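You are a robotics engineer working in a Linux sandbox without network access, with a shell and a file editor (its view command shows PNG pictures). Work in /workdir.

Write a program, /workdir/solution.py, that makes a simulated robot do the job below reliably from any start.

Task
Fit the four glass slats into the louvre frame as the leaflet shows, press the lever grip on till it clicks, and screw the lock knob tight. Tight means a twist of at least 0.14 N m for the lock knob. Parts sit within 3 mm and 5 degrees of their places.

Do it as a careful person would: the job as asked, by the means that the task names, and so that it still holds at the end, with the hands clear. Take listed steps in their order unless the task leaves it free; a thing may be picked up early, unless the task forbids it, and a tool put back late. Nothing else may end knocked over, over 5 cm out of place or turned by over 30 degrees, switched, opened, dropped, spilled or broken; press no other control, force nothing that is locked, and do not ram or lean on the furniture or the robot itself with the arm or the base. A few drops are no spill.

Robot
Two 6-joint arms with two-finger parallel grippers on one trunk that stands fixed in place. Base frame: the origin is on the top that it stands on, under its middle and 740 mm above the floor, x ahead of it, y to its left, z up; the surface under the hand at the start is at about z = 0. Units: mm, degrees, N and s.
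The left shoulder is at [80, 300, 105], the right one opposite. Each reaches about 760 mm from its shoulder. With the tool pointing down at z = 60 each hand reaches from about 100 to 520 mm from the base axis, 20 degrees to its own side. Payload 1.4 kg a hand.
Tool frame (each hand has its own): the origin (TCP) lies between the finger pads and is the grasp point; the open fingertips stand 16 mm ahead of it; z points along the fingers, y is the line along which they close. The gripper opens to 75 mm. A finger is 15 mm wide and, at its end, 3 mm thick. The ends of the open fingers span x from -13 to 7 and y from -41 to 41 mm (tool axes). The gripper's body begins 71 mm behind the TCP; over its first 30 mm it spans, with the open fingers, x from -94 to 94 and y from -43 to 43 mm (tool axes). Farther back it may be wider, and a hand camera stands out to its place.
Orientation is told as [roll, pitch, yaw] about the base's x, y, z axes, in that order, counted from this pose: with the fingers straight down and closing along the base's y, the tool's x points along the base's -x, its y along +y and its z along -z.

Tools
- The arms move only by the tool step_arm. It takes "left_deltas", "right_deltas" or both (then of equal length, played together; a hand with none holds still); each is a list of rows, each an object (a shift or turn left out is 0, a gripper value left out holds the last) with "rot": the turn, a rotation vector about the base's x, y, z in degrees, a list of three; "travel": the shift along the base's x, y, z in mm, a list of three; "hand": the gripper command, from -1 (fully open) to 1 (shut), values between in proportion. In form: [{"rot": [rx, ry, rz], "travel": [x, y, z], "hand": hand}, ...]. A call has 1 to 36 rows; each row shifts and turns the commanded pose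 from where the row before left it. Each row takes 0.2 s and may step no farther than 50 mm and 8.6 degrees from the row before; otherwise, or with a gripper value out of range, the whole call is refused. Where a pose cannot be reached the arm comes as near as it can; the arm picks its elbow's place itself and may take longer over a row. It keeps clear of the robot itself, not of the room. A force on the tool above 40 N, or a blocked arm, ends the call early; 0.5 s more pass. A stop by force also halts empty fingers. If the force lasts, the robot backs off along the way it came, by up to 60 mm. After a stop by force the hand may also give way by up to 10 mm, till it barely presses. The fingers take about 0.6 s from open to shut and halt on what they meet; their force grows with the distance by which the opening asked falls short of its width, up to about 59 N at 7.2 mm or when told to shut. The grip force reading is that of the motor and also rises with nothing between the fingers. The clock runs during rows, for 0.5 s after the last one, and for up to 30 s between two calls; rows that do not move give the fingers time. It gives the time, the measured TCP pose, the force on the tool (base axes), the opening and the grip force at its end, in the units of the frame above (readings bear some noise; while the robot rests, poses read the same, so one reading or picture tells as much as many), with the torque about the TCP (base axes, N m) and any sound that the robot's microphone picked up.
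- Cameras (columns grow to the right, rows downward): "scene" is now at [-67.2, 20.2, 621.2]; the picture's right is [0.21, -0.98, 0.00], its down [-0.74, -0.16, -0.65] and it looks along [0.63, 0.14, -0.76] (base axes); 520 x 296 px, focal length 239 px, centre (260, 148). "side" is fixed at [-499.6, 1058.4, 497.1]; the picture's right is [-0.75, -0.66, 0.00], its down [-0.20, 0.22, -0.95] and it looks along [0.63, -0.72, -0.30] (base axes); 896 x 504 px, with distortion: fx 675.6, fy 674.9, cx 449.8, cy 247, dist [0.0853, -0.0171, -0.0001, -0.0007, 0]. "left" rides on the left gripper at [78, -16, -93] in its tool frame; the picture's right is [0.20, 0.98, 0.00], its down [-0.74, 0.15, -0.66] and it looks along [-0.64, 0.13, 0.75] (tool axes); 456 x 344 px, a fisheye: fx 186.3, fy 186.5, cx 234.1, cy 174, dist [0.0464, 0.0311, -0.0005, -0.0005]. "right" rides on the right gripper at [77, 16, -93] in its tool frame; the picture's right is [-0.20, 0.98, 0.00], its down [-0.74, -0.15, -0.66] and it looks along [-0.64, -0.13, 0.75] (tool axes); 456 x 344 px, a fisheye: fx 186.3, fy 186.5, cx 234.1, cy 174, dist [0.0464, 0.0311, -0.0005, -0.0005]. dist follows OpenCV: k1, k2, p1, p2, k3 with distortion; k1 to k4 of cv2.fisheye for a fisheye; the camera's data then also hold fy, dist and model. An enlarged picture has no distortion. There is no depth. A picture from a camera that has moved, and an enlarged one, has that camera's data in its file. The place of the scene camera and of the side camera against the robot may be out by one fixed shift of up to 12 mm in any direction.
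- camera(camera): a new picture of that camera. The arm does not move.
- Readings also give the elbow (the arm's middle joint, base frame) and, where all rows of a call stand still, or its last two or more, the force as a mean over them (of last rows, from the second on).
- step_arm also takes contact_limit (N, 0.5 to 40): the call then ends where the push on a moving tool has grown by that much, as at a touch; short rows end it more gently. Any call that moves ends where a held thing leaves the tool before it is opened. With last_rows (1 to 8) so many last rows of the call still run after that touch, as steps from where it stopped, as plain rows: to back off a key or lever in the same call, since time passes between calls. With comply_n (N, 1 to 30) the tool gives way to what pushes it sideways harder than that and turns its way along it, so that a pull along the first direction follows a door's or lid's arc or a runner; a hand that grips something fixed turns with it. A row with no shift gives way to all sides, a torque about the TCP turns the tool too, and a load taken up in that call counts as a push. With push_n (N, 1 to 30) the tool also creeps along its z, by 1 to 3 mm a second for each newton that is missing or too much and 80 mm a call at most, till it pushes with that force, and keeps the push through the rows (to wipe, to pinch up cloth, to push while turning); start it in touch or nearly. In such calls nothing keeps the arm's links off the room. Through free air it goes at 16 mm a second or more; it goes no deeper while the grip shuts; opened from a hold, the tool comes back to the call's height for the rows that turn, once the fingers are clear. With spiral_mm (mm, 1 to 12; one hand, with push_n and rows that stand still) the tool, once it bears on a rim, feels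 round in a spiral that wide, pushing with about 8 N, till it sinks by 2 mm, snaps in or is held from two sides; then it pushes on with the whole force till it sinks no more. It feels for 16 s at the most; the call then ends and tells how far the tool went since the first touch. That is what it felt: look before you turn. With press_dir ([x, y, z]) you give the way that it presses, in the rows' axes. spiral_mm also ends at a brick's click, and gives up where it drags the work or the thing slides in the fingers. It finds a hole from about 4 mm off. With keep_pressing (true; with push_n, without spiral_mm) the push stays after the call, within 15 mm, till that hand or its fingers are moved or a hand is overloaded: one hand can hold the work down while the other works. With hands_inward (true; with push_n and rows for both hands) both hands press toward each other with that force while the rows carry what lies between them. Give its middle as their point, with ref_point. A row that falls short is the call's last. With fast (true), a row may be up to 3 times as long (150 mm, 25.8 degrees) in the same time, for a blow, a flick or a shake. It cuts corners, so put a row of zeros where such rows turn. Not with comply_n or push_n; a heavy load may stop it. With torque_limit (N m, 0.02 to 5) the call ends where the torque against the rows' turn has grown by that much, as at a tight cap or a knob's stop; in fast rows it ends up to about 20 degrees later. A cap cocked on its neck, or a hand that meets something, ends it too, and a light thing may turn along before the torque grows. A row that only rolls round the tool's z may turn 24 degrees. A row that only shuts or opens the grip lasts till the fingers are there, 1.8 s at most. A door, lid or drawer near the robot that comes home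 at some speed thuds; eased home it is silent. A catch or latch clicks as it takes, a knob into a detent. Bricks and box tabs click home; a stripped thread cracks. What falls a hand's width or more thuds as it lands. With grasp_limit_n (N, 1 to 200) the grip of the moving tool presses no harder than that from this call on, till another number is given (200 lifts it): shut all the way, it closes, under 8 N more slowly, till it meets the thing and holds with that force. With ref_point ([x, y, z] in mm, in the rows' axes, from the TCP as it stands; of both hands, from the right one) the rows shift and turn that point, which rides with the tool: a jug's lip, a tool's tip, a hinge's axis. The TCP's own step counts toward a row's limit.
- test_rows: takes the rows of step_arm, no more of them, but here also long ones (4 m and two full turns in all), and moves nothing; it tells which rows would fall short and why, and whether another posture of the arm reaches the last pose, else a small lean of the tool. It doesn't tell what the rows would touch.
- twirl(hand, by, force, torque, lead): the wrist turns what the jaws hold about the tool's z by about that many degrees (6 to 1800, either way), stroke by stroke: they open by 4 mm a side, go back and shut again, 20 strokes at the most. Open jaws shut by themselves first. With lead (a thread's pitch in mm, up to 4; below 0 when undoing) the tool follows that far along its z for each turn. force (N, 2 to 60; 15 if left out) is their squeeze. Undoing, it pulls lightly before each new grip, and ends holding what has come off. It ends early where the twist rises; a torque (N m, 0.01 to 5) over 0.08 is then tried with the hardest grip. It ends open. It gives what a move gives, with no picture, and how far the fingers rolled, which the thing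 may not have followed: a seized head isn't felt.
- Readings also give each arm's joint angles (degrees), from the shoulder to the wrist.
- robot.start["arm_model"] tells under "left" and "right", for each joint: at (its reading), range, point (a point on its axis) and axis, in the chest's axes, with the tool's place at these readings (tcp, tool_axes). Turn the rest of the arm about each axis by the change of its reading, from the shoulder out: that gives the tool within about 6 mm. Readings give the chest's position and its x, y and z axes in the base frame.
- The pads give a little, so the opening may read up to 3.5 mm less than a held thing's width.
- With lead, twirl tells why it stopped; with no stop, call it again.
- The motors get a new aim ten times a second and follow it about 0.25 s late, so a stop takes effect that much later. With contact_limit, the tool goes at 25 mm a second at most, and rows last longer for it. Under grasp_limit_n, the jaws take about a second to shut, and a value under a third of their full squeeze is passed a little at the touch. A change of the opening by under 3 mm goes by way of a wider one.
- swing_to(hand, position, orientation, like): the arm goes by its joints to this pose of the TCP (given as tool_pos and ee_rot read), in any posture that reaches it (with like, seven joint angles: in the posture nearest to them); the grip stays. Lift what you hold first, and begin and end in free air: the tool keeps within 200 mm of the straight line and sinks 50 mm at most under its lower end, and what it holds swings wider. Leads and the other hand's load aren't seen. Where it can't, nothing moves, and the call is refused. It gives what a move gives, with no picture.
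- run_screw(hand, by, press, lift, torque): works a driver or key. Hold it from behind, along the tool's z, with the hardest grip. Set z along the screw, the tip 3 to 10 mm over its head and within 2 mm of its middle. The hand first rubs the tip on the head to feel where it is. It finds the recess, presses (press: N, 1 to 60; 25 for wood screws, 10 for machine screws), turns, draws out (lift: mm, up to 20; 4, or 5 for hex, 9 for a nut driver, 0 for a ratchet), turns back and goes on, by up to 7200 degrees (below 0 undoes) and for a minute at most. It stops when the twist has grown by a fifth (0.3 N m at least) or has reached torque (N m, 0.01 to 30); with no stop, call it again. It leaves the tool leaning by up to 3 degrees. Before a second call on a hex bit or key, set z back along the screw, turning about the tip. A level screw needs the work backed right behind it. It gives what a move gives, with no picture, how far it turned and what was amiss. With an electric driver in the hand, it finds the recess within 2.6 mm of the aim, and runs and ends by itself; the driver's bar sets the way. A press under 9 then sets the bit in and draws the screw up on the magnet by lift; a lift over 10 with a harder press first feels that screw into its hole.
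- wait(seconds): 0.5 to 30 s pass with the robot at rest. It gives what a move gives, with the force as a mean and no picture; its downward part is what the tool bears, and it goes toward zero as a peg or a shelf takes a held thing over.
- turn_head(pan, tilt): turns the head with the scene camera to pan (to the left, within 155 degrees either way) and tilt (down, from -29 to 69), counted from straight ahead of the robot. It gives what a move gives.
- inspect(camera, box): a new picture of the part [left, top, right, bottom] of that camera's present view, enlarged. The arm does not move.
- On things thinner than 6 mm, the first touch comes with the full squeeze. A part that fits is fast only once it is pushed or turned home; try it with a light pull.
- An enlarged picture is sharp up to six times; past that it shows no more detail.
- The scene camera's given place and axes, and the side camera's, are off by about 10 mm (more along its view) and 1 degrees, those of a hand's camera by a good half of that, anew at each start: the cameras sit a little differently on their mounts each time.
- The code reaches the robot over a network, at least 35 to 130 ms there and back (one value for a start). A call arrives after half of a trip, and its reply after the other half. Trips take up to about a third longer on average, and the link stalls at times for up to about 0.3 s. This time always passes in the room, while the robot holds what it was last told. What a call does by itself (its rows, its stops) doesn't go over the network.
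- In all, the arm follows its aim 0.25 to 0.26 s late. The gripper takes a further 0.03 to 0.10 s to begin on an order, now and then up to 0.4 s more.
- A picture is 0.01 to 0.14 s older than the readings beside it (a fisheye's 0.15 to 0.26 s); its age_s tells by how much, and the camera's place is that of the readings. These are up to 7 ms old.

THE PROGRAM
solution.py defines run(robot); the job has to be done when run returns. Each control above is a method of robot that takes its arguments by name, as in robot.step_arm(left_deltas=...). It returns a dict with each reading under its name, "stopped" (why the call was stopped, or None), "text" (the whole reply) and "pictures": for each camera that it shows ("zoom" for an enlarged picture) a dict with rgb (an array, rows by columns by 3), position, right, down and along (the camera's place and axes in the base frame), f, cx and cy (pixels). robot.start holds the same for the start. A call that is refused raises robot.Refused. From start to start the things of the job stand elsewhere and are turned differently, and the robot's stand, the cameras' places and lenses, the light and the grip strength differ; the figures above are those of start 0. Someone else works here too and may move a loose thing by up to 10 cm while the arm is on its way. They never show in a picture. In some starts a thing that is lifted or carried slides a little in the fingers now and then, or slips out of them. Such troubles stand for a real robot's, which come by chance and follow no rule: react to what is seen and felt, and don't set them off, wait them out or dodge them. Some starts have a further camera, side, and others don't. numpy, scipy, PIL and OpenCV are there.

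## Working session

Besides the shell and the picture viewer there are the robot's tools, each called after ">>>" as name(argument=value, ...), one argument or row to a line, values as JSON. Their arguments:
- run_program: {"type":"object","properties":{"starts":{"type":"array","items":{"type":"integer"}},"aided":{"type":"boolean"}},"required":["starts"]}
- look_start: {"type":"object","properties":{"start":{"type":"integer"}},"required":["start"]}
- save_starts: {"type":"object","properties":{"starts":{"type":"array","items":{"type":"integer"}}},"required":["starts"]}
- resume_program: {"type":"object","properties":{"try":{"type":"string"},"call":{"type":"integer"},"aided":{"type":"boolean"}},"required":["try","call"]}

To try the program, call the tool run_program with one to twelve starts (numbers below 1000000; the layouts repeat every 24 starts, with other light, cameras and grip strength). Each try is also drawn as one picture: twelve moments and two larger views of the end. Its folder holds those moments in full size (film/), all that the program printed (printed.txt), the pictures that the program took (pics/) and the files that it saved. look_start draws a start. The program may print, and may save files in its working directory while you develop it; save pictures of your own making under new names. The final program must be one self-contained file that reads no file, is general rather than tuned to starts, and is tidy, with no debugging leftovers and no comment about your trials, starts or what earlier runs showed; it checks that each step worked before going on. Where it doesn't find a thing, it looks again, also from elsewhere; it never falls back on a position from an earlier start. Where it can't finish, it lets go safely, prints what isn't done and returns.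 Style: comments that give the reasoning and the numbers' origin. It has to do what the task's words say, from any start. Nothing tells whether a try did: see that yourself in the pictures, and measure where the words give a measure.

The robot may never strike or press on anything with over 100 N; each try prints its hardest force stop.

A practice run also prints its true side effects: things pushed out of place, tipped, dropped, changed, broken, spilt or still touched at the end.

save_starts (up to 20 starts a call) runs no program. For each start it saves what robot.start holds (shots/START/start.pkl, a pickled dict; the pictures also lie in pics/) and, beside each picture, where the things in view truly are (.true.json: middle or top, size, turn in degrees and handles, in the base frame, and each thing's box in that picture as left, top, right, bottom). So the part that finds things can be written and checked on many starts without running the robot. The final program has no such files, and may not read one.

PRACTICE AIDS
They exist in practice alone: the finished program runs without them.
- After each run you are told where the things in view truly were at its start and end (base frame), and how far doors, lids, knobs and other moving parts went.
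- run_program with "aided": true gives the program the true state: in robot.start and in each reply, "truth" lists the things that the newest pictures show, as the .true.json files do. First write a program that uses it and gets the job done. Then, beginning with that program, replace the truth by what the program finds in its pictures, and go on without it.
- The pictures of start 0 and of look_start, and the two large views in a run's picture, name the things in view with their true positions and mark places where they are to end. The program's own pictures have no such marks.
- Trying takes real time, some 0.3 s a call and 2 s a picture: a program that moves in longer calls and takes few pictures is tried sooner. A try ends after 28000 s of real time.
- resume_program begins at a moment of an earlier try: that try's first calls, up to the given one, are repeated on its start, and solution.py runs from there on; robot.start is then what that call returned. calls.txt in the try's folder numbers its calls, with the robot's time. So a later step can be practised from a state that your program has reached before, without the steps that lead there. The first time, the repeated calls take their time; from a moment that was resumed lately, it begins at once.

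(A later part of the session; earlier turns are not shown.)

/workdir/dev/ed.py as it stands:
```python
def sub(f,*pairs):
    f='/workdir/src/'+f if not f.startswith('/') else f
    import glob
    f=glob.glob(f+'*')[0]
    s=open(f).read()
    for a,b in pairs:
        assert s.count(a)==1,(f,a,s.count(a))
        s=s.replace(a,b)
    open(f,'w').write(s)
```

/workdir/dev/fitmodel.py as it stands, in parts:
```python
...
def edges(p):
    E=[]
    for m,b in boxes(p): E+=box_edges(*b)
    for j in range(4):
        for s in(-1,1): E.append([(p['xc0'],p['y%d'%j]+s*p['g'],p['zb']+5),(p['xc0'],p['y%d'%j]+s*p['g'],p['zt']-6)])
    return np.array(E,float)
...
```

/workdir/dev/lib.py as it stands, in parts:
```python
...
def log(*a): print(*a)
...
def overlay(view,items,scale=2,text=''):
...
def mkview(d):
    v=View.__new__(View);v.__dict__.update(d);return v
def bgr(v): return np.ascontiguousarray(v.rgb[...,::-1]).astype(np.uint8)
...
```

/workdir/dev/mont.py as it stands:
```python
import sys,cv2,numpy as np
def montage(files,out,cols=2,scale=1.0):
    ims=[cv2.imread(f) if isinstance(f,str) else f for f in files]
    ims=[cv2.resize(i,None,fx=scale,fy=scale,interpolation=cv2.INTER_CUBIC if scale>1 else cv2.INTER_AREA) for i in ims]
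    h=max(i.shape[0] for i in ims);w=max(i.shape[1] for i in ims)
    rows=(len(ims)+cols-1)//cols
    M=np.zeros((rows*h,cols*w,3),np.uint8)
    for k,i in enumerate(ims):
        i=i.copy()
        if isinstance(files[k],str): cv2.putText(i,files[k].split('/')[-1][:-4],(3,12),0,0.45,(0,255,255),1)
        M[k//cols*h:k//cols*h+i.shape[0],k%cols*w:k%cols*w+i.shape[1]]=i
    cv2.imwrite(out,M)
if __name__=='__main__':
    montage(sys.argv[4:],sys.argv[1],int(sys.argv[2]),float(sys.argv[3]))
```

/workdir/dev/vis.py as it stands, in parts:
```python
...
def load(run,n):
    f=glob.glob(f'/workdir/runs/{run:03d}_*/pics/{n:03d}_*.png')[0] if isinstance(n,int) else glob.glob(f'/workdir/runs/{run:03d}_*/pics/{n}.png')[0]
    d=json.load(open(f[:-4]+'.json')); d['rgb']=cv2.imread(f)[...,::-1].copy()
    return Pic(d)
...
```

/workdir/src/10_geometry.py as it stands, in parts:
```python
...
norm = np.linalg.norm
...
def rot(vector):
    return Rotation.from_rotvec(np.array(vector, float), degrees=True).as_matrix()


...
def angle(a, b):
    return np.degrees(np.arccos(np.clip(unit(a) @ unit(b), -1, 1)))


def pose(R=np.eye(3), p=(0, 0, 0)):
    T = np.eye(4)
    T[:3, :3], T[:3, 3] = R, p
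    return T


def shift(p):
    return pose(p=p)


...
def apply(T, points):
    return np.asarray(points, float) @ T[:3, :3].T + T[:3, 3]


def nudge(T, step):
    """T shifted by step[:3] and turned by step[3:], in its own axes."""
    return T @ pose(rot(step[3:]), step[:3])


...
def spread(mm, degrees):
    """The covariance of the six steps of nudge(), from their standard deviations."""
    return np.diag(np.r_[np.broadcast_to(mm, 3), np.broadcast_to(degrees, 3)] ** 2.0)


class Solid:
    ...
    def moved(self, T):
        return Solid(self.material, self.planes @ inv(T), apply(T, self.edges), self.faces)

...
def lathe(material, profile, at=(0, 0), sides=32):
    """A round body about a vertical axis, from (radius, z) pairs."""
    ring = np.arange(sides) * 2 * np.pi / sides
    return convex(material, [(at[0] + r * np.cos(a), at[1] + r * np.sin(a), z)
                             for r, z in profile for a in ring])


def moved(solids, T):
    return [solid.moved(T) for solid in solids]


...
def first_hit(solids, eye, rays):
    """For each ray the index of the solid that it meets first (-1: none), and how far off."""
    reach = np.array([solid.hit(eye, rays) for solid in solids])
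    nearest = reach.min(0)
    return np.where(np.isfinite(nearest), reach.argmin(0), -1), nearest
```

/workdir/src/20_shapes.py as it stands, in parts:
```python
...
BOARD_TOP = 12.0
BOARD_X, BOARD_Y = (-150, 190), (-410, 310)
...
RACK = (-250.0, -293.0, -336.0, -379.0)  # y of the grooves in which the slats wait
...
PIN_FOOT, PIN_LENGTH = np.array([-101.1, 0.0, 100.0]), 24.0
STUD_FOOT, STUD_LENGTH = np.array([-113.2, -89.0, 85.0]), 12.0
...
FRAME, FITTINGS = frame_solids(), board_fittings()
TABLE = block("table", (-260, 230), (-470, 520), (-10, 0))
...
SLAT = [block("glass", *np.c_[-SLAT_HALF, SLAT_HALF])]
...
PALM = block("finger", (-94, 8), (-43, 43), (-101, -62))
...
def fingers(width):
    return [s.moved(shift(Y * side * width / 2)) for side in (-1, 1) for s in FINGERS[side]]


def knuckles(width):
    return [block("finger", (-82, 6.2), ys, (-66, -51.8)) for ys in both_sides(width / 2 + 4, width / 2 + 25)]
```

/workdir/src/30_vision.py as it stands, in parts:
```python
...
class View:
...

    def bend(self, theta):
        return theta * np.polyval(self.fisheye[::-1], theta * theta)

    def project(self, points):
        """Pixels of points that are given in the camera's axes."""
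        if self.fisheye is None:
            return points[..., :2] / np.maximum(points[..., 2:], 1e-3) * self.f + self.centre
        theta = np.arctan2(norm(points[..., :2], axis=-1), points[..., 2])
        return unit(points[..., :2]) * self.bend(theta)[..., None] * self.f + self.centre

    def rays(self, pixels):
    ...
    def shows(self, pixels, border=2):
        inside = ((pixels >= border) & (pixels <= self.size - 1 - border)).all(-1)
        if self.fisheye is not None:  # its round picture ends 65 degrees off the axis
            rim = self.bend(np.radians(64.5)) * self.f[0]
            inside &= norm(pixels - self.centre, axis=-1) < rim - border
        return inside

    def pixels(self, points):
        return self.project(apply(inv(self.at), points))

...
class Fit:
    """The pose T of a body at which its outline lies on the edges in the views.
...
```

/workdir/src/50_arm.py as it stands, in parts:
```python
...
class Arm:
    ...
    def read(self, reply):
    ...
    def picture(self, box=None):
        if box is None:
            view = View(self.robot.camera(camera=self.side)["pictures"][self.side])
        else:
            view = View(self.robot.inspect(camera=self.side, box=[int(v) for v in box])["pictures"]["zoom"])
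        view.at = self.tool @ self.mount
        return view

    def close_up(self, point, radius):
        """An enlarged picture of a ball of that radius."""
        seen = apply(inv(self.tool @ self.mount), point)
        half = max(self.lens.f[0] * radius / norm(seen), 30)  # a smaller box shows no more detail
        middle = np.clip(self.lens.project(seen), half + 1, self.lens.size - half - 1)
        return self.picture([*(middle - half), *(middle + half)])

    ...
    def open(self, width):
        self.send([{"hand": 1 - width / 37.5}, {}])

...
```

View /tmp/b.png

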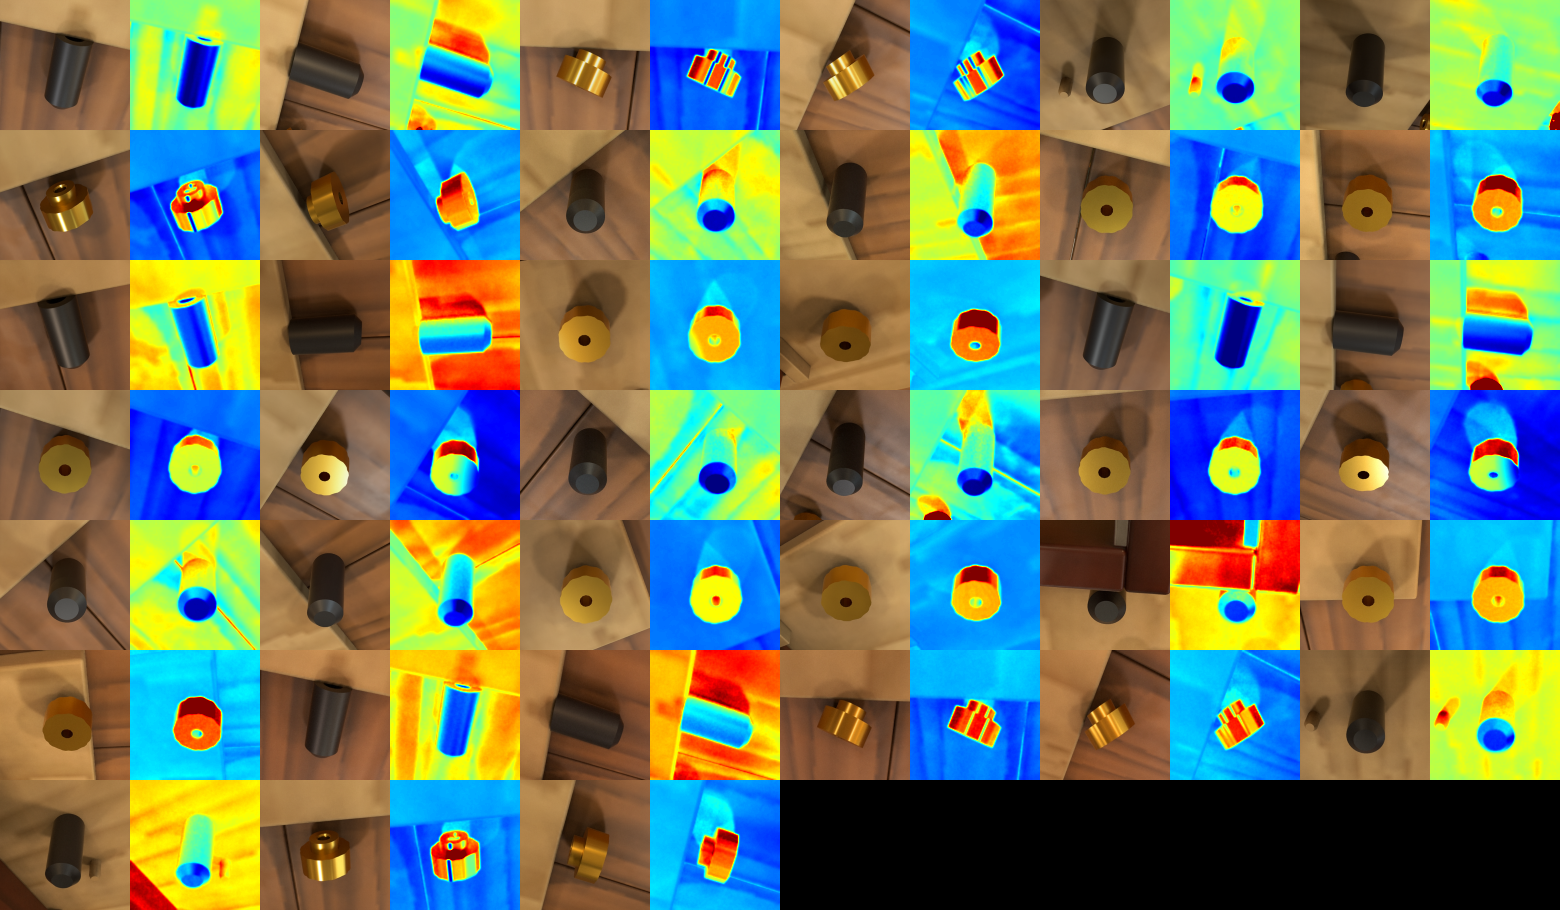

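```bash
cd /workdir/dev && cat > /tmp/t.py <<'E'
exec(open('/workdir/dev/lib.py').read())
def odd(view,scenery,step):
    grid=np.mgrid[0:view.size[1]:step,0:view.size[0]:step][::-1].transpose(1,2,0)
    idx,far=first_hit(scenery,view.at[:3,3],view.rays(grid.reshape(-1,2))@view.at[:3,:3].T)
    names=np.array([s.material for s in scenery]+['room'])[idx].reshape(grid.shape[:2])
    L=np.log(cv2.GaussianBlur(view.rgb,(0,0),0.4*step)[::step,::step]+10)
    d=np.zeros_like(L)
    for m in ('board','table'):
        w=(names==m)&view.shows(grid)
        if w.any(): d[w]=L[w]-np.median(L[w],0)
    r,g,b=np.moveaxis(d,-1,0)
    return b-2*r, g-b+np.maximum(g,0)
sl=[SLAT[0].moved(shift([0,y,62])) for y in RACK]
zs=[];ss=[]
cm=lambda m:cv2.applyColorMap(np.clip(m/1.2*255,0,255).astype(np.uint8),cv2.COLORMAP_JET)
for n in (0,1,5,7,8,10,11,19,24,25):
    D=pickle.load(open(f'/workdir/runs/016_start{n}/parts.pkl','rb'))
    sc=lambda t:FRAME+FITTINGS+[TABLE]+sl+moved(fingers(75)+knuckles(75)+[PALM],t)
    for v,t in D['survey'][1:]:
        t0=time.time();v=mkview(v);a,b=odd(v,sc(t),2);print(time.time()-t0)
        ss.append(np.hstack([bgr(v)[::2,::2],cm(a),cm(b)])[:120])
    for k,(nm,v,z,t) in enumerate(D['close']):
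        z=mkview(z);a,b=odd(z,sc(t),4)
        zs.append(np.hstack([bgr(z)[::4,::4],cm(a if nm=='lever grip' else b)]))
montage(zs,'/tmp/b.png',6);montage(ss,'/tmp/a.png',2,1.2)
E
python3 /tmp/t.py | head -2
```

```text
0.2684769630432129
0.12020587921142578
```

View /tmp/a.png

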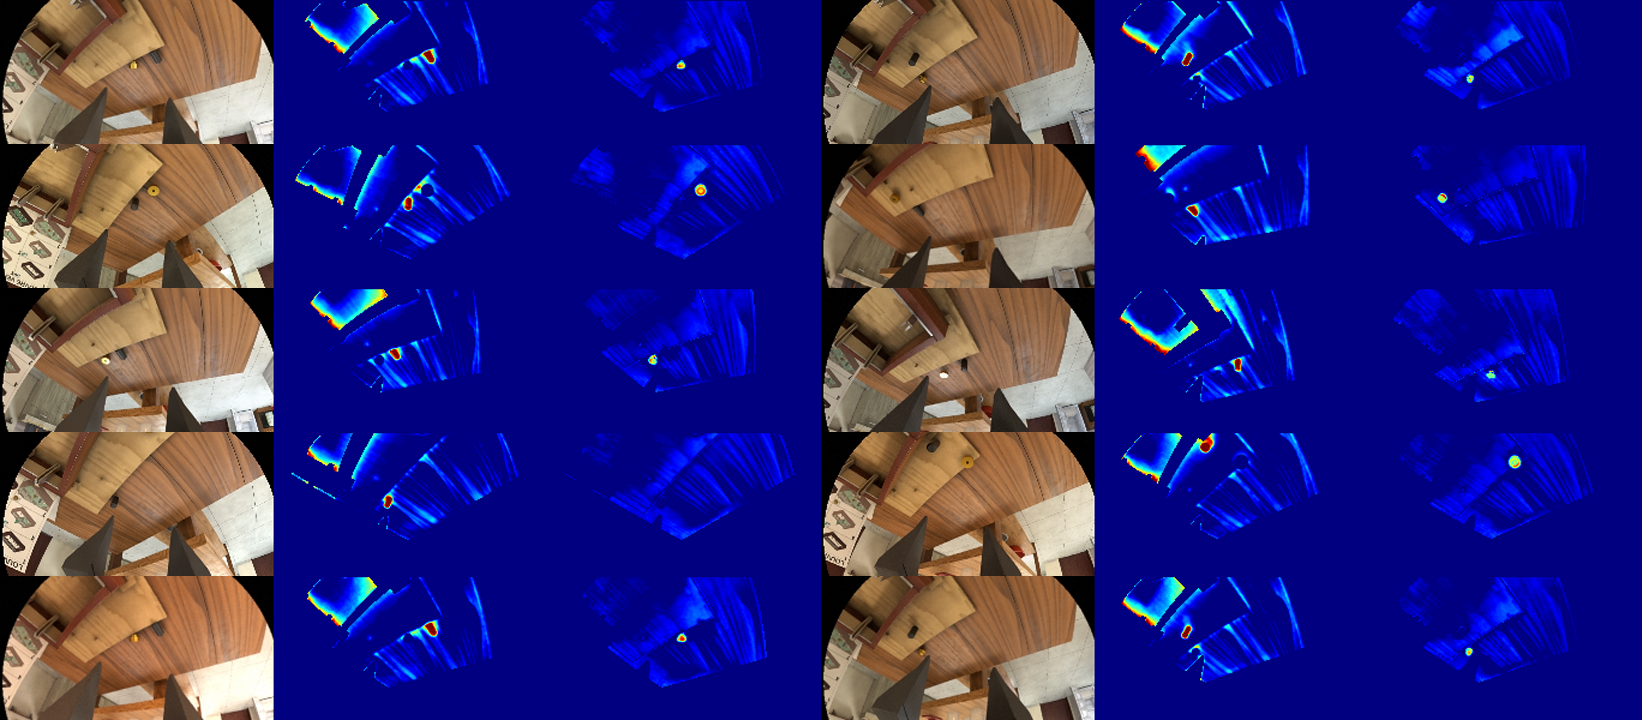

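View /tmp/b.png

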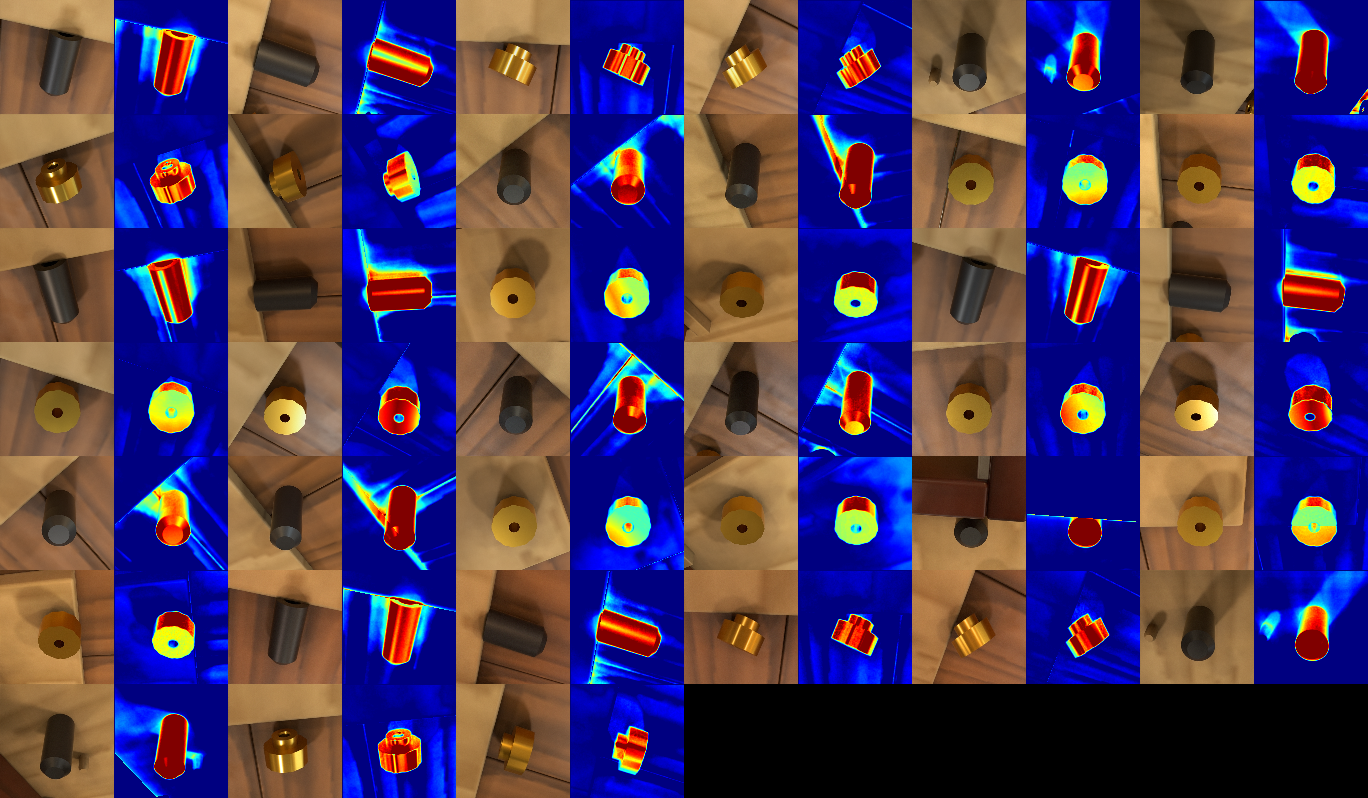

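```bash
cd /workdir && python3 - <<'E'
import sys;sys.path.insert(0,'dev')
from ed import sub
sub('20',('''# Grip and knob have their origin in the mouth of their hole, and z toward their top.
GRIP = [lathe("black", [(10, 0), (10, 36), (7, 40)])]
KNOB = [lathe("brass", [(7, 0), (7, 6)]), lathe("brass", [(13.6, 6), (13.6, 18)])]
''','''
class Part:
    """A round part that goes on a post. Its origin is its middle, and z points away from its hole's mouth."""

    def __init__(self, name, body, marks, tilts, post_foot, post_length):
        self.name, self.body, self.tilts = name, body, tilts  # tilts: those at which it can rest
        self.looks = body + marks  # marks are thin discs: the faces and holes that show as edges
        self.corners = [np.unique(solid.edges.reshape(-1, 3), axis=0) for solid in body]
        self.radius, _, self.half = np.vstack(self.corners).max(0)
        self.seat, self.post_length = shift(post_foot + Z * self.half), post_length

    def height(self, R):
        """Of its middle over what it rests on."""
        return -(np.vstack(self.corners) @ R[2]).min()


def disc(material, radius, z):
    return lathe(material, [(radius, z - 0.02), (radius, z + 0.02)])


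GRIP = Part("lever grip", [lathe("black", [(10, -20), (10, 16), (6, 20)])],
            [disc("hole", 5.5, -20)], (0, 90), PIN_FOOT, PIN_LENGTH)
KNOB = Part("lock knob", [lathe("brass", [(7, -9), (7, -3)]), lathe("brass", [(13.6, -3), (13.6, 9)])],
            [disc("brass face", 13.6, 9), disc("hole", 3.2, 9.04), disc("hole", 3.6, -9)],
            (0, 42, 65, 90, 180), STUD_FOOT, STUD_LENGTH)
'''))
sub('30',('''        if "brass" in (inner, outer) or inner in ("metal", "finger") and outer in ("board", "table", "room"):
''','''        if inner in ("brass", "brass face", "hole"):
            return np.zeros(3)
        if inner in ("metal", "finger") and outer in ("board", "table", "room"):
'''))
E
cat > src/80_finding.py <<'E'
# ---------------------------------------------------------------- finding grip and knob

def floor_under(point):
    on_board = BOARD_X[0] < point[0] < BOARD_X[1] and BOARD_Y[0] < point[1] < BOARD_Y[1]
    return BOARD_TOP if on_board else 0.0


def in_own_axes(T, cover):
    """A covariance of steps along and about the frame axes, as one for nudge()."""
    R = np.kron(np.eye(2), T[:3, :3])
    return R.T @ cover @ R


def stands_out(part, view, scenery, step):
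    """At every step-th pixel: how much it looks like the part (about 1) and not like wood (0).

    Also gives how far off the wood is there; NaN where something else is in the way.
    """
    grid = np.mgrid[0:view.size[1]:step, 0:view.size[0]:step][::-1].transpose(1, 2, 0)
    index, distance = first_hit(scenery, view.at[:3, 3], view.rays(grid.reshape(-1, 2)) @ view.at[:3, :3].T)
    material = np.array([solid.material for solid in scenery] + ["room"])[index].reshape(grid.shape[:2])
    colours = np.log(cv2.GaussianBlur(view.rgb, (0, 0), 0.4 * step)[::step, ::step] + 10)
    contrast = np.full_like(colours, np.nan)
    for wood in ("board", "table"):
        there = (material == wood) & view.shows(grid)
        if there.any():
            contrast[there] = colours[there] - np.median(colours[there], 0)
    r, g, b = np.moveaxis(contrast, -1, 0)
    # The grip is darker and greyer than wood, whose shadows are darker but redder.
    # Brass has far less blue than wood, or else it glares.
    likeness = (b - 2 * r) / 1.2 if part is GRIP else (g - b + np.maximum(g, 0)) / 0.6
    return np.clip(likeness, 0, 1.1), distance.reshape(grid.shape[:2]) + 0 * r


def spots_like(part, view, scenery):
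    """Points where the wide picture shows a patch of about the part's colour and size, the likeliest first."""
    likeness, distance = stands_out(part, view, scenery, 2)
    count, labels, _, middles = cv2.connectedComponentsWithStats((likeness > 0.65).astype(np.uint8))
    spots = []
    for label in range(1, count):
        patch = labels == label
        far = np.median(distance[patch])
        size = patch.sum() * (2 * far / view.f[0]) ** 2 / (4 * part.radius * part.half)
        if 0.12 < size < 5:
            ray = view.at[:3, :3] @ view.rays(2 * middles[label])
            point = view.at[:3, 3] + ray * (far + 12 / ray[2])  # its middle is about 12 mm over the wood
            spots.append((likeness[patch].mean() - 0.15 * abs(np.log(size)), point))
    return [point for _, point in sorted(spots, key=lambda spot: -spot[0])[:3]]


def resting_guesses(part, view, scenery, near):
    """Poses at rest whose shadow picture covers the part's patch in a close-up, the best first."""
    step = 3
    likeness = np.nan_to_num(stands_out(part, view, scenery, step)[0] - 0.58).astype(np.float32)
    eye, guesses = view.at[:3, 3], []
    for tilt, floor in itertools.product(part.tilts, (0.0, BOARD_TOP)):
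        for heading in range(0, 360, 10) if tilt % 180 else (0,):
            R = rot(Z * heading) @ rot(Y * tilt)
            drop = floor + part.height(R) - eye[2]
            T = pose(R, eye + (near - eye) * drop / (near - eye)[2])
            outlines = [view.pixels(apply(T, corners)) / step for corners in part.corners]
            corner = np.vstack(outlines).min(0).round() - 1
            size = np.minimum(np.vstack(outlines).max(0) - corner + 3, len(likeness)).astype(int)
            shadow = np.zeros(size[::-1], np.float32)
            for outline in outlines:
                cv2.fillConvexPoly(shadow, cv2.convexHull(((outline - corner) * 16).astype(np.int32)), 1, shift=4)
            _, cover, _, place = cv2.minMaxLoc(cv2.matchTemplate(likeness, shadow, cv2.TM_CCORR))
            ray = view.at[:3, :3] @ view.rays(view.pixels(T[:3, 3]) + step * (place - corner))
            T = pose(R, eye + ray * drop / ray[2])
            if cover > 0.12 * shadow.sum() and floor_under(T[:3, 3]) == floor:
                guesses.append((cover, T))
    distinct = []
    for _, T in sorted(guesses, key=lambda guess: -guess[0]):
        if all(angle(T[:3, 2], other[:3, 2]) > 35 or abs(T[2, 3] - other[2, 3]) > 8 for other in distinct):
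            distinct.append(T)
    return distinct[:4]


def see_resting(part, view, scenery, near):
    """The part's pose from a close-up, or None."""
    fits = []
    for guess in resting_guesses(part, view, scenery, near):
        # Standing it is plumb. Lying it has any heading, and it may lean on the board's edge.
        turns = (0.5, 0.5, 0.1) if abs(guess[2, 2]) > 0.99 else (6, 6, 6) if part is KNOB else (2, 2, 5)
        prior = in_own_axes(guess, spread((1.5, 1.5, 0.4), turns))
        fits.append(Fit([view], part.looks, guess, prior, scenery, 6))
        log("rest", part.name, guess[:3, 3], guess[:3, 2], "->", fits[-1].T[:3, 3], fits[-1].T[:3, 2], fits[-1].support, fits[-1].count)  # DBG
    best = max(fits, key=lambda fit: fit.support, default=None)
    return best.T if best and best.support > 0.6 and best.count > 25 else None


E
cat > /tmp/t.py <<'E'
exec(open('/workdir/dev/lib.py').read())
sl=[SLAT[0].moved(shift([0,y,62])) for y in RACK]
zs=[];L=[]
def log(*a): L.append(a)
for n in (0,1,5,7,8,10,11,19,24,25):
    D=pickle.load(open(f'/workdir/runs/016_start{n}/parts.pkl','rb'))
    sc=lambda t:FRAME+FITTINGS+[TABLE]+sl+moved(fingers(75)+knuckles(75)+[PALM],t)
    tr={P.name:np.array(D['truth'][P.name]['centre'])-D['F'] for P in (GRIP,KNOB)}
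    print(n,[[[int(norm(p-tr[P.name])) for p in spots_like(P,mkview(v),sc(t))] for v,t in D['survey']] for P in (GRIP,KNOB)])
    for k,(nm,v,z,t) in enumerate(D['close']):
        P=GRIP if nm==GRIP.name else KNOB;L.clear();t0=time.time()
        z=mkview(z);T=see_resting(P,z,sc(t),tr[nm]+[4,-3,2])
        print('  ',nm,[int(norm(p-tr[P.name])) for p in spots_like(P,mkview(v),sc(t))],None if T is None else (T[:3,3]-tr[nm],round(angle(T[:3,2],Z))),['%.2f/%d t%d'%(l[-2],l[-1],angle(l[3],Z)) for l in L],'%.1fs'%(time.time()-t0))
        zs.append(cv2.resize(overlay(z,[(P.looks,T,sc(t))] if T is not None else [],1,str(n))[60:400,60:400],(260,260),interpolation=cv2.INTER_AREA))
montage(zs[:24],'/tmp/b.png',6)
E
python3 /tmp/t.py
```

```text
0 [[[3, 262, 292], [3, 263, 315]], [[5], [4]]]
   lever grip [3] None ['0.37/35 t89', '0.46/48 t89', '0.14/14 t0'] 0.4s
   lever grip [2, 316] (array([-0.39,  0.51,  0.28]), 89) ['0.63/90 t89', '0.60/61 t89'] 0.3s
   lock knob [2] (array([-0.16, -0.48,  0.58]), 66) ['0.71/72 t65', '0.22/34 t65', '0.24/37 t42', '0.30/41 t89'] 0.6s
   lock knob [2] (array([-0.84,  0.12,  0.8 ]), 59) ['0.87/82 t65', '0.41/36 t42', '0.28/39 t89', '0.25/28 t65'] 0.6s
1 [[[12, 113, 403], [9, 153]], [[7], [7]]]
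   lever grip [10, 118, 161] (array([0.05, 0.31, 0.57]), 0) ['0.76/79 t0', '0.25/28 t89', '0.22/31 t89'] 0.4s
   lever grip [11, 174, 266] (array([-0.15,  0.34,  0.28]), 0) ['0.90/100 t0', '0.31/41 t89', '0.53/54 t89', '0.07/10 t89'] 0.4s
   lock knob [5] (array([ 0.26, -0.38,  1.66]), 94) ['0.66/85 t89', '0.31/39 t179', '0.34/57 t42', '0.36/61 t42'] 0.8s
   lock knob [1] (array([-0.29,  1.16,  1.37]), 90) ['0.77/99 t89', '0.25/37 t42', '0.33/36 t89', '0.22/24 t179'] 0.9s
5 [[[9, 240], [9, 207, 287]], [[13], [3]]]
   lever grip [9, 49] None ['0.40/39 t0', '0.26/24 t89', '0.14/16 t89'] 0.6s
   lever grip [7, 53] (array([-0.32,  1.28,  0.71]), 1) ['0.69/74 t0', '0.29/38 t89', '0.35/34 t89', '0.03/3 t89'] 0.7s
   lock knob [2] (array([-0.37,  0.19,  1.26]), 1) ['0.67/120 t0', '0.24/34 t179', '0.26/46 t65', '0.41/61 t42'] 0.8s
   lock knob [2] (array([-0.93,  0.87,  0.88]), 1) ['0.33/54 t65', '0.29/48 t65', '0.31/50 t65', '0.63/102 t0'] 0.6s
7 [[[5, 326, 348], [4, 186]], [[], [3]]]
   lever grip [3] (array([0.51, 1.29, 0.08]), 87) ['0.53/48 t89', '0.63/67 t89', '0.13/14 t0'] 0.4s
   lever grip [4, 418] (array([0.28, 1.47, 0.56]), 89) ['0.66/73 t89', '0.40/44 t89', '0.07/8 t89', '0.12/17 t89'] 0.4s
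   lock knob [3] None ['0.60/108 t0', '0.28/39 t179', '0.35/47 t42', '0.29/50 t65'] 0.7s
   lock knob [2] None ['0.49/64 t89', '0.29/48 t65', '0.28/47 t65', '0.34/44 t42'] 0.6s
8 [[[5, 293, 190], [2, 194, 243]], [[5], [5]]]
   lever grip [2] None ['0.50/54 t89', '0.45/44 t89', '0.15/15 t0'] 0.4s
   lever grip [3, 344, 416] None ['0.46/48 t89', '0.42/44 t89', '0.10/11 t89', '0.07/9 t89'] 0.4s
   lock knob [3] None ['0.44/79 t0', '0.20/27 t179', '0.39/65 t42', '0.30/51 t65'] 0.6s
   lock knob [2] None ['0.26/40 t65', '0.27/42 t65', '0.59/90 t0', '0.30/49 t65'] 0.6s
10 [[[12, 242, 425], [7, 351, 268]], [[10, 390, 394], [7]]]
   lever grip [9] (array([-0.7 , -0.15,  0.68]), 1) ['0.64/65 t0', '0.28/30 t89', '0.11/15 t89'] 0.4s
   lever grip [9] (array([-2.23,  0.45,  0.07]), 0) ['0.65/68 t0', '0.32/30 t89', '0.29/37 t89'] 0.4s
   lock knob [2] None ['0.50/89 t0', '0.33/41 t179', '0.40/59 t42', '0.28/47 t65'] 0.7s
   lock knob [2] None ['0.30/50 t65', '0.30/50 t65', '0.36/54 t89', '0.36/53 t42'] 0.6s
11 [[[312, 13, 483], [8, 261, 179]], [[3], []]]
   lever grip [8, 217] None ['0.47/46 t0'] 0.3s
   lever grip [7, 453] (array([0.13, 1.31, 0.28]), 0) ['0.68/73 t0', '0.19/24 t89', '0.34/32 t89', '0.13/17 t89'] 0.4s
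   lock knob [2] None ['0.60/108 t0', '0.16/21 t179', '0.36/53 t42', '0.26/44 t65'] 0.6s
   lock knob [3] (array([-1.21,  1.04,  0.87]), 1) ['0.21/36 t65', '0.32/50 t65', '0.25/41 t65', '0.72/117 t0'] 0.7s
19 [[[9, 187, 416], [8, 190, 240]], [[14, 23], [2]]]
   lever grip [15, 62, 190] (array([-0.3 ,  0.56,  0.21]), 0) ['0.96/49 t0', '0.38/19 t89', '0.52/27 t89', '0.45/24 t89'] 0.4s
   lock knob [3] None ['0.60/108 t0', '0.26/34 t179', '0.30/52 t65', '0.33/49 t42'] 0.8s
   lock knob [3] None ['0.36/57 t89', '0.34/54 t65', '0.28/44 t65', '0.37/50 t42'] 0.6s
24 [[[2, 514, 332], [1, 265, 318]], [[7], [3]]]
   lever grip [3] None ['0.43/43 t89', '0.31/28 t89', '0.14/14 t0'] 0.4s
   lever grip [2, 386] None ['0.54/60 t89', '0.53/59 t89', '0.08/11 t89', '0.10/11 t89'] 0.4s
   lock knob [1] (array([-0.01, -0.43,  1.06]), 62) ['0.80/77 t65', '0.28/43 t65', '0.27/42 t42', '0.27/37 t89'] 0.6s
   lock knob [1] (array([-1.09, -0.24,  0.77]), 60) ['0.94/82 t65', '0.38/51 t42', '0.37/51 t89', '0.27/30 t65'] 0.6s
25 [[[13, 115, 160], [10, 177, 118]], [[10], [4]]]
   lever grip [10, 137, 115] (array([0.23, 0.2 , 0.3 ]), 0) ['0.68/65 t0', '0.22/25 t89', '0.15/22 t89'] 0.4s
   lever grip [11, 74, 270] (array([ 0.84,  0.45, -0.01]), 0) ['0.93/97 t0', '0.21/27 t89', '0.33/30 t89', '0.07/9 t89'] 0.5s
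   lock knob [4] (array([0.17, 0.26, 1.24]), 91) ['0.62/79 t89', '0.45/69 t42', '0.30/37 t179', '0.31/51 t65'] 0.6s
   lock knob [2] (array([ 1.17, -0.01,  0.82]), 90) ['0.77/88 t89', '0.39/45 t89', '0.41/38 t89', '0.61/66 t89'] 0.6s
```

View /tmp/b.png

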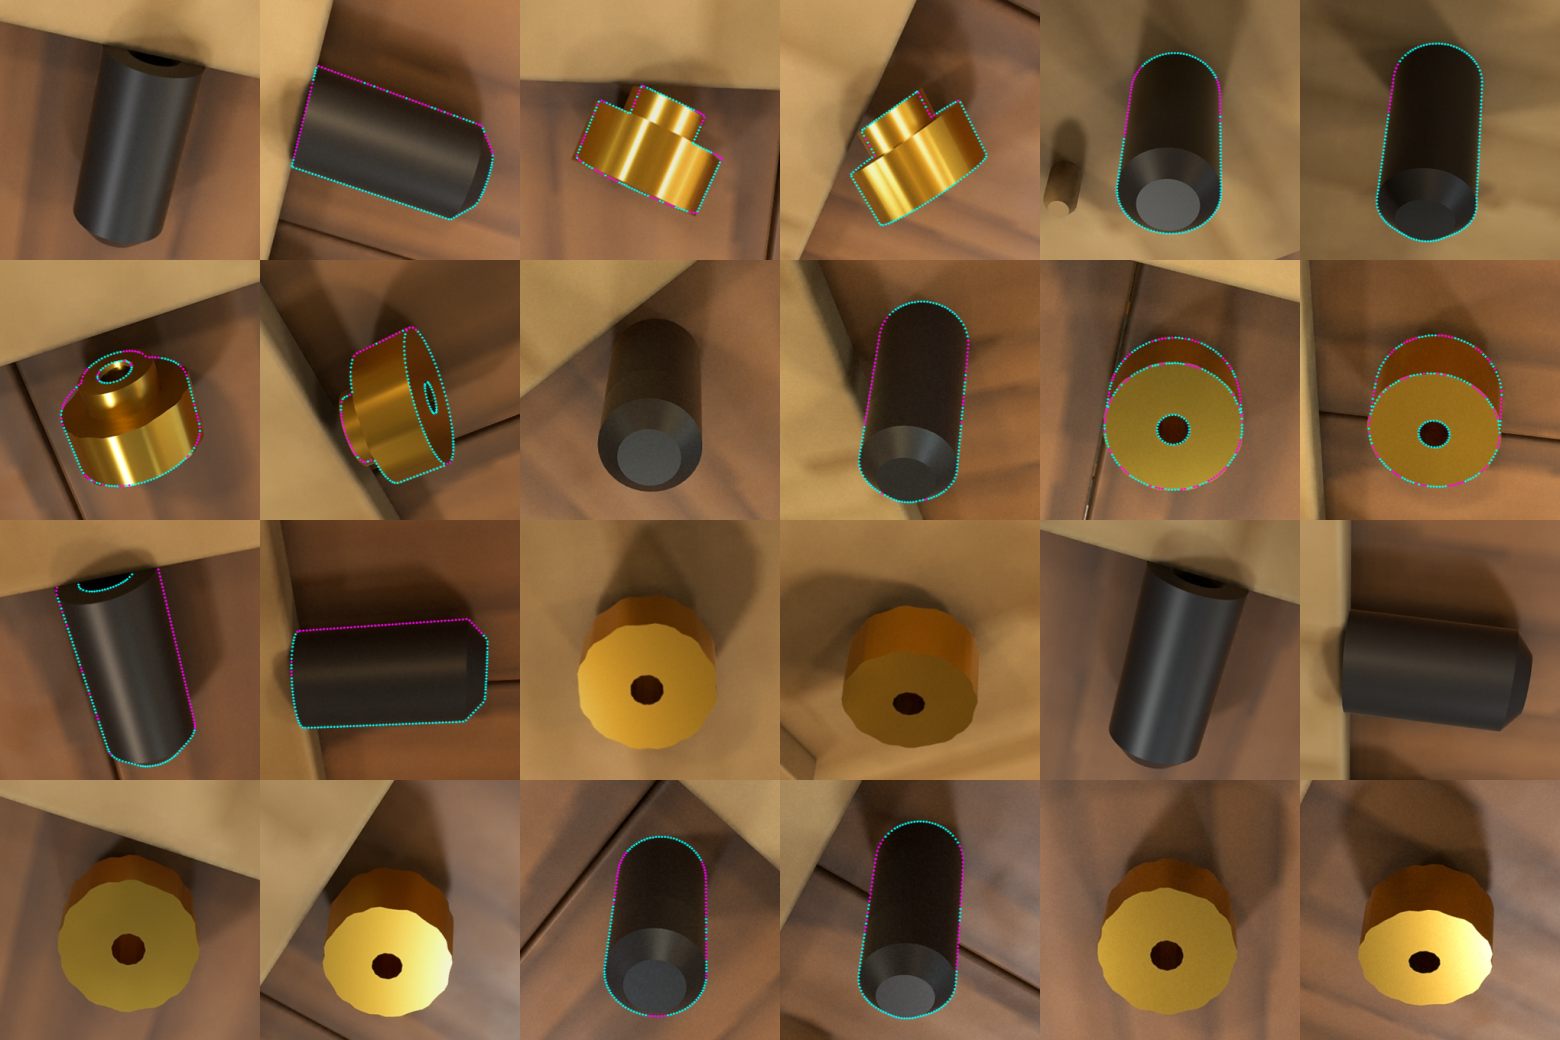

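```bash
cd /workdir && python3 - <<'E'
import sys;sys.path.insert(0,'dev')
from ed import sub
sub('30',('''    def bend(self, theta):''','''    def shrink(self, width):
        """Make a square picture coarser, which also takes out its grain."""
        scale = width / self.size[0]
        self.rgb = cv2.resize(self.rgb, (width, width), interpolation=cv2.INTER_AREA)
        self.size, self.f, self.centre = np.array([width, width]), self.f * scale, (self.centre + 0.5) * scale - 0.5
        return self

    def bend(self, theta):'''))
sub('50',('''        """An enlarged picture of a ball of that radius."""''','''        """An enlarged picture of a ball of that radius, at 0.4 mm a pixel: as fine as the shapes are known."""'''),
('''        return self.picture([*(middle - half), *(middle + half)])''','''        return self.picture([*(middle - half), *(middle + half)]).shrink(int(2 * radius / 0.4))'''),
('''        half = max(self.lens.f[0] * radius / norm(seen), 30)  # a smaller box shows no more detail
        middle = np.clip(self.lens.project(seen), half + 1, self.lens.size - half - 1)
''','''        half = round(np.clip(self.lens.f[0] * radius / norm(seen), 16, 120))
        middle = np.clip(self.lens.project(seen).round(), half + 1, self.lens.size - half - 1)
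'''))
sub('80',('    step = 3\n','    step = 2\n'),
('''                guesses.append((cover, T))
    distinct = []
    for _, T in sorted(guesses, key=lambda guess: -guess[0]):
        if all(angle(T[:3, 2], other[:3, 2]) > 35 or abs(T[2, 3] - other[2, 3]) > 8 for other in distinct):
            distinct.append(T)
    return distinct[:4]
''','''                guesses.append((cover, (tilt, floor), T))
    guesses.sort(key=lambda guess: -guess[0])
    distinct = []
    for cover, kind, T in guesses:
        if cover > 0.7 * guesses[0][0] and all(k != kind or angle(T[:3, 2], U[:3, 2]) > 120 for k, U in distinct):
            distinct.append((kind, T))
    return [T for _, T in distinct]
'''),('prior, scenery, 6)','prior, scenery, 3)'))
E
sed -i 's/z=mkview(z);T=/z=mkview(z).shrink(170);T=/; s/\[\],1,str(n))\[60:400,60:400\]/[],3,str(n))[60:450,60:450]/' /tmp/t.py; python3 /tmp/t.py | grep '^  '
```

```text
   lever grip [3] (array([0.1 , 0.99, 0.06]), 87) ['0.30/26 t0', '0.96/68 t89', '0.97/83 t89'] 0.3s
   lever grip [2, 316] (array([-0.03,  0.61, -0.07]), 89) ['0.90/80 t89', '0.81/62 t89'] 0.3s
   lock knob [2] (array([ 0.91,  0.56, -1.37]), 62) ['0.82/61 t65', '0.84/63 t42', '0.47/45 t89', '0.47/47 t89'] 0.5s
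   lock knob [2] (array([-0.59,  0.37,  0.86]), 58) ['0.90/62 t65', '0.78/53 t42', '0.36/37 t89', '0.35/31 t89', '0.35/36 t65', '0.42/50 t0', '0.29/28 t179'] 0.6s
   lever grip [10, 118, 161] (array([0.18, 0.48, 0.25]), 0) ['0.93/79 t0', '0.39/34 t89', '0.39/44 t89'] 0.3s
   lever grip [11, 174, 266] (array([0.07, 0.38, 0.04]), 0) ['1.00/78 t0', '0.30/31 t89', '0.61/46 t89'] 0.3s
   lock knob [5] (array([0.12, 0.03, 1.08]), 92) ['0.91/87 t89', '0.49/66 t42', '0.50/52 t179', '0.50/64 t65', '0.47/62 t0', '0.75/85 t89', '0.47/56 t65'] 0.7s
   lock knob [1] (array([-0.18,  1.03,  1.  ]), 90) ['0.94/103 t89', '0.37/45 t42', '0.39/43 t65', '0.36/39 t65', '0.53/48 t89', '0.32/34 t179', '0.33/43 t0'] 0.7s
   lever grip [9, 49] (array([0.49, 0.73, 0.19]), 0) ['0.73/60 t0'] 0.2s
   lever grip [7, 53] (array([0.  , 1.15, 0.23]), 0) ['0.89/62 t0', '0.36/36 t89', '0.66/48 t89'] 0.4s
   lock knob [2] (array([-0.43,  0.42,  0.65]), 0) ['0.39/41 t179', '0.49/67 t65', '0.95/123 t0', '0.40/55 t42', '0.50/69 t65', '0.47/47 t89', '0.35/45 t89'] 0.7s
   lock knob [2] (array([-0.78,  0.85,  0.6 ]), 0) ['0.99/131 t0', '0.47/64 t65', '0.42/44 t179', '0.47/45 t42', '0.46/50 t89', '0.48/65 t89', '0.50/64 t65'] 0.6s
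   lever grip [3] (array([0.47, 1.27, 0.01]), 87) ['0.86/73 t89', '0.77/55 t89', '0.28/25 t0'] 0.3s
   lever grip [4, 418] (array([0.66, 1.42, 0.17]), 89) ['0.91/77 t89', '0.60/52 t89'] 0.2s
   lock knob [3] (array([0.79, 0.04, 0.6 ]), 0) ['0.40/42 t179', '0.99/130 t0', '0.48/66 t65', '0.49/47 t42', '0.46/62 t65', '0.50/50 t89', '0.38/49 t89'] 0.7s
   lock knob [2] (array([0.52, 0.77, 0.59]), 0) ['0.56/59 t42', '0.99/134 t0', '0.51/55 t89', '0.40/41 t179', '0.40/54 t65', '0.47/64 t89', '0.41/31 t65'] 0.7s
   lever grip [2] (array([0.37, 1.29, 0.16]), 87) ['1.00/87 t89', '0.96/71 t89', '0.28/26 t0'] 0.5s
   lever grip [3, 344, 416] (array([-0.29,  1.9 ,  0.12]), 89) ['0.85/66 t89', '0.72/56 t89'] 0.3s
   lock knob [3] (array([0.68, 0.45, 0.64]), 0) ['0.90/116 t0', '0.48/50 t179', '0.45/61 t65', '0.38/51 t42', '0.37/50 t65', '0.50/50 t89', '0.35/42 t89'] 0.8s
   lock knob [2] (array([0.75, 0.62, 0.7 ]), 0) ['0.49/65 t65', '0.42/44 t179', '0.99/132 t0', '0.41/39 t42', '0.57/56 t89', '0.49/66 t89', '0.38/41 t65'] 0.6s
   lever grip [9] (array([-0.8 , -0.05,  0.35]), 0) ['0.88/69 t0', '0.43/37 t89', '0.35/41 t89'] 0.3s
   lever grip [9] (array([-2.21,  0.47,  0.01]), 0) ['0.85/58 t0', '0.61/43 t89', '0.41/41 t89'] 0.3s
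   lock knob [2] (array([0.5 , 0.53, 0.76]), 0) ['0.38/39 t179', '0.87/114 t0', '0.50/68 t65', '0.48/51 t42', '0.50/48 t89', '0.34/41 t65', '0.43/50 t89'] 0.7s
   lock knob [2] (array([-1.89,  0.1 ,  0.61]), 0) ['0.44/60 t65', '0.51/49 t42', '0.58/59 t89', '0.34/35 t179', '0.99/134 t0', '0.49/66 t89', '0.42/31 t65'] 0.7s
   lever grip [8, 217] (array([-0.26,  0.41,  0.15]), 0) ['0.70/59 t0'] 0.2s
   lever grip [7, 453] (array([0.28, 1.2 , 0.02]), 0) ['0.84/57 t0', '0.25/24 t89', '0.64/47 t89'] 0.3s
   lock knob [2] (array([-0.24,  0.3 ,  0.57]), 0) ['0.42/44 t179', '0.95/122 t0', '0.47/64 t65', '0.49/53 t42', '0.44/59 t65', '0.47/47 t89', '0.33/41 t89'] 0.6s
   lock knob [3] (array([-1.12,  0.92,  0.61]), 0) ['0.40/49 t65', '0.99/134 t0', '0.38/40 t179', '0.44/42 t42', '0.53/71 t89', '0.54/58 t89', '0.40/47 t65'] 0.7s
   lever grip [15, 62, 190] (array([-0.29,  0.61,  0.1 ]), 0) ['0.57/23 t89', '0.66/27 t89', '0.98/46 t0'] 0.3s
   lock knob [3] (array([-0.24,  0.34,  0.67]), 0) ['0.43/46 t179', '0.98/130 t0', '0.45/61 t65', '0.49/47 t42', '0.36/45 t65', '0.49/53 t89', '0.36/25 t179', '0.36/50 t89', '0.35/34 t89'] 0.9s
   lock knob [3] (array([-1.36,  1.12,  0.59]), 0) ['0.57/58 t89', '0.52/58 t42', '0.50/68 t89', '0.42/51 t65', '0.40/40 t179', '0.95/128 t0', '0.35/25 t65'] 0.7s
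   lever grip [3] (array([-0.24,  0.41,  0.1 ]), 87) ['0.99/79 t89', '0.86/61 t89', '0.38/33 t0'] 0.3s
   lever grip [2, 386] (array([ 0.03,  0.81, -0.04]), 89) ['0.89/76 t89', '0.84/70 t89'] 0.3s
   lock knob [1] (array([ 0.9 ,  0.27, -1.35]), 62) ['0.78/57 t65', '0.81/58 t42', '0.43/41 t89', '0.43/32 t89'] 0.5s
   lock knob [1] (array([-0.95, -0.26,  0.64]), 60) ['0.91/61 t65', '0.90/60 t42', '0.39/42 t89', '0.93/63 t89', '0.30/30 t65', '0.33/31 t179', '0.38/44 t0'] 0.7s
   lever grip [10, 137, 115] (array([0.28, 0.3 , 0.08]), 0) ['0.90/72 t0'] 0.2s
   lever grip [11, 74, 270] (array([ 0.89,  0.42, -0.08]), 0) ['1.00/73 t0', '0.32/30 t89', '0.36/24 t89'] 0.3s
   lock knob [4] (array([0.27, 0.27, 1.  ]), 92) ['0.91/87 t89', '0.56/64 t42', '0.43/45 t179', '0.48/59 t65', '0.72/82 t89', '0.48/62 t0', '0.45/51 t65'] 0.7s
   lock knob [2] (array([ 0.99, -0.04,  0.77]), 90) ['0.87/75 t89', '0.86/72 t65', '0.45/38 t89', '0.32/36 t65', '0.37/40 t42', '0.31/33 t179'] 0.7s
```

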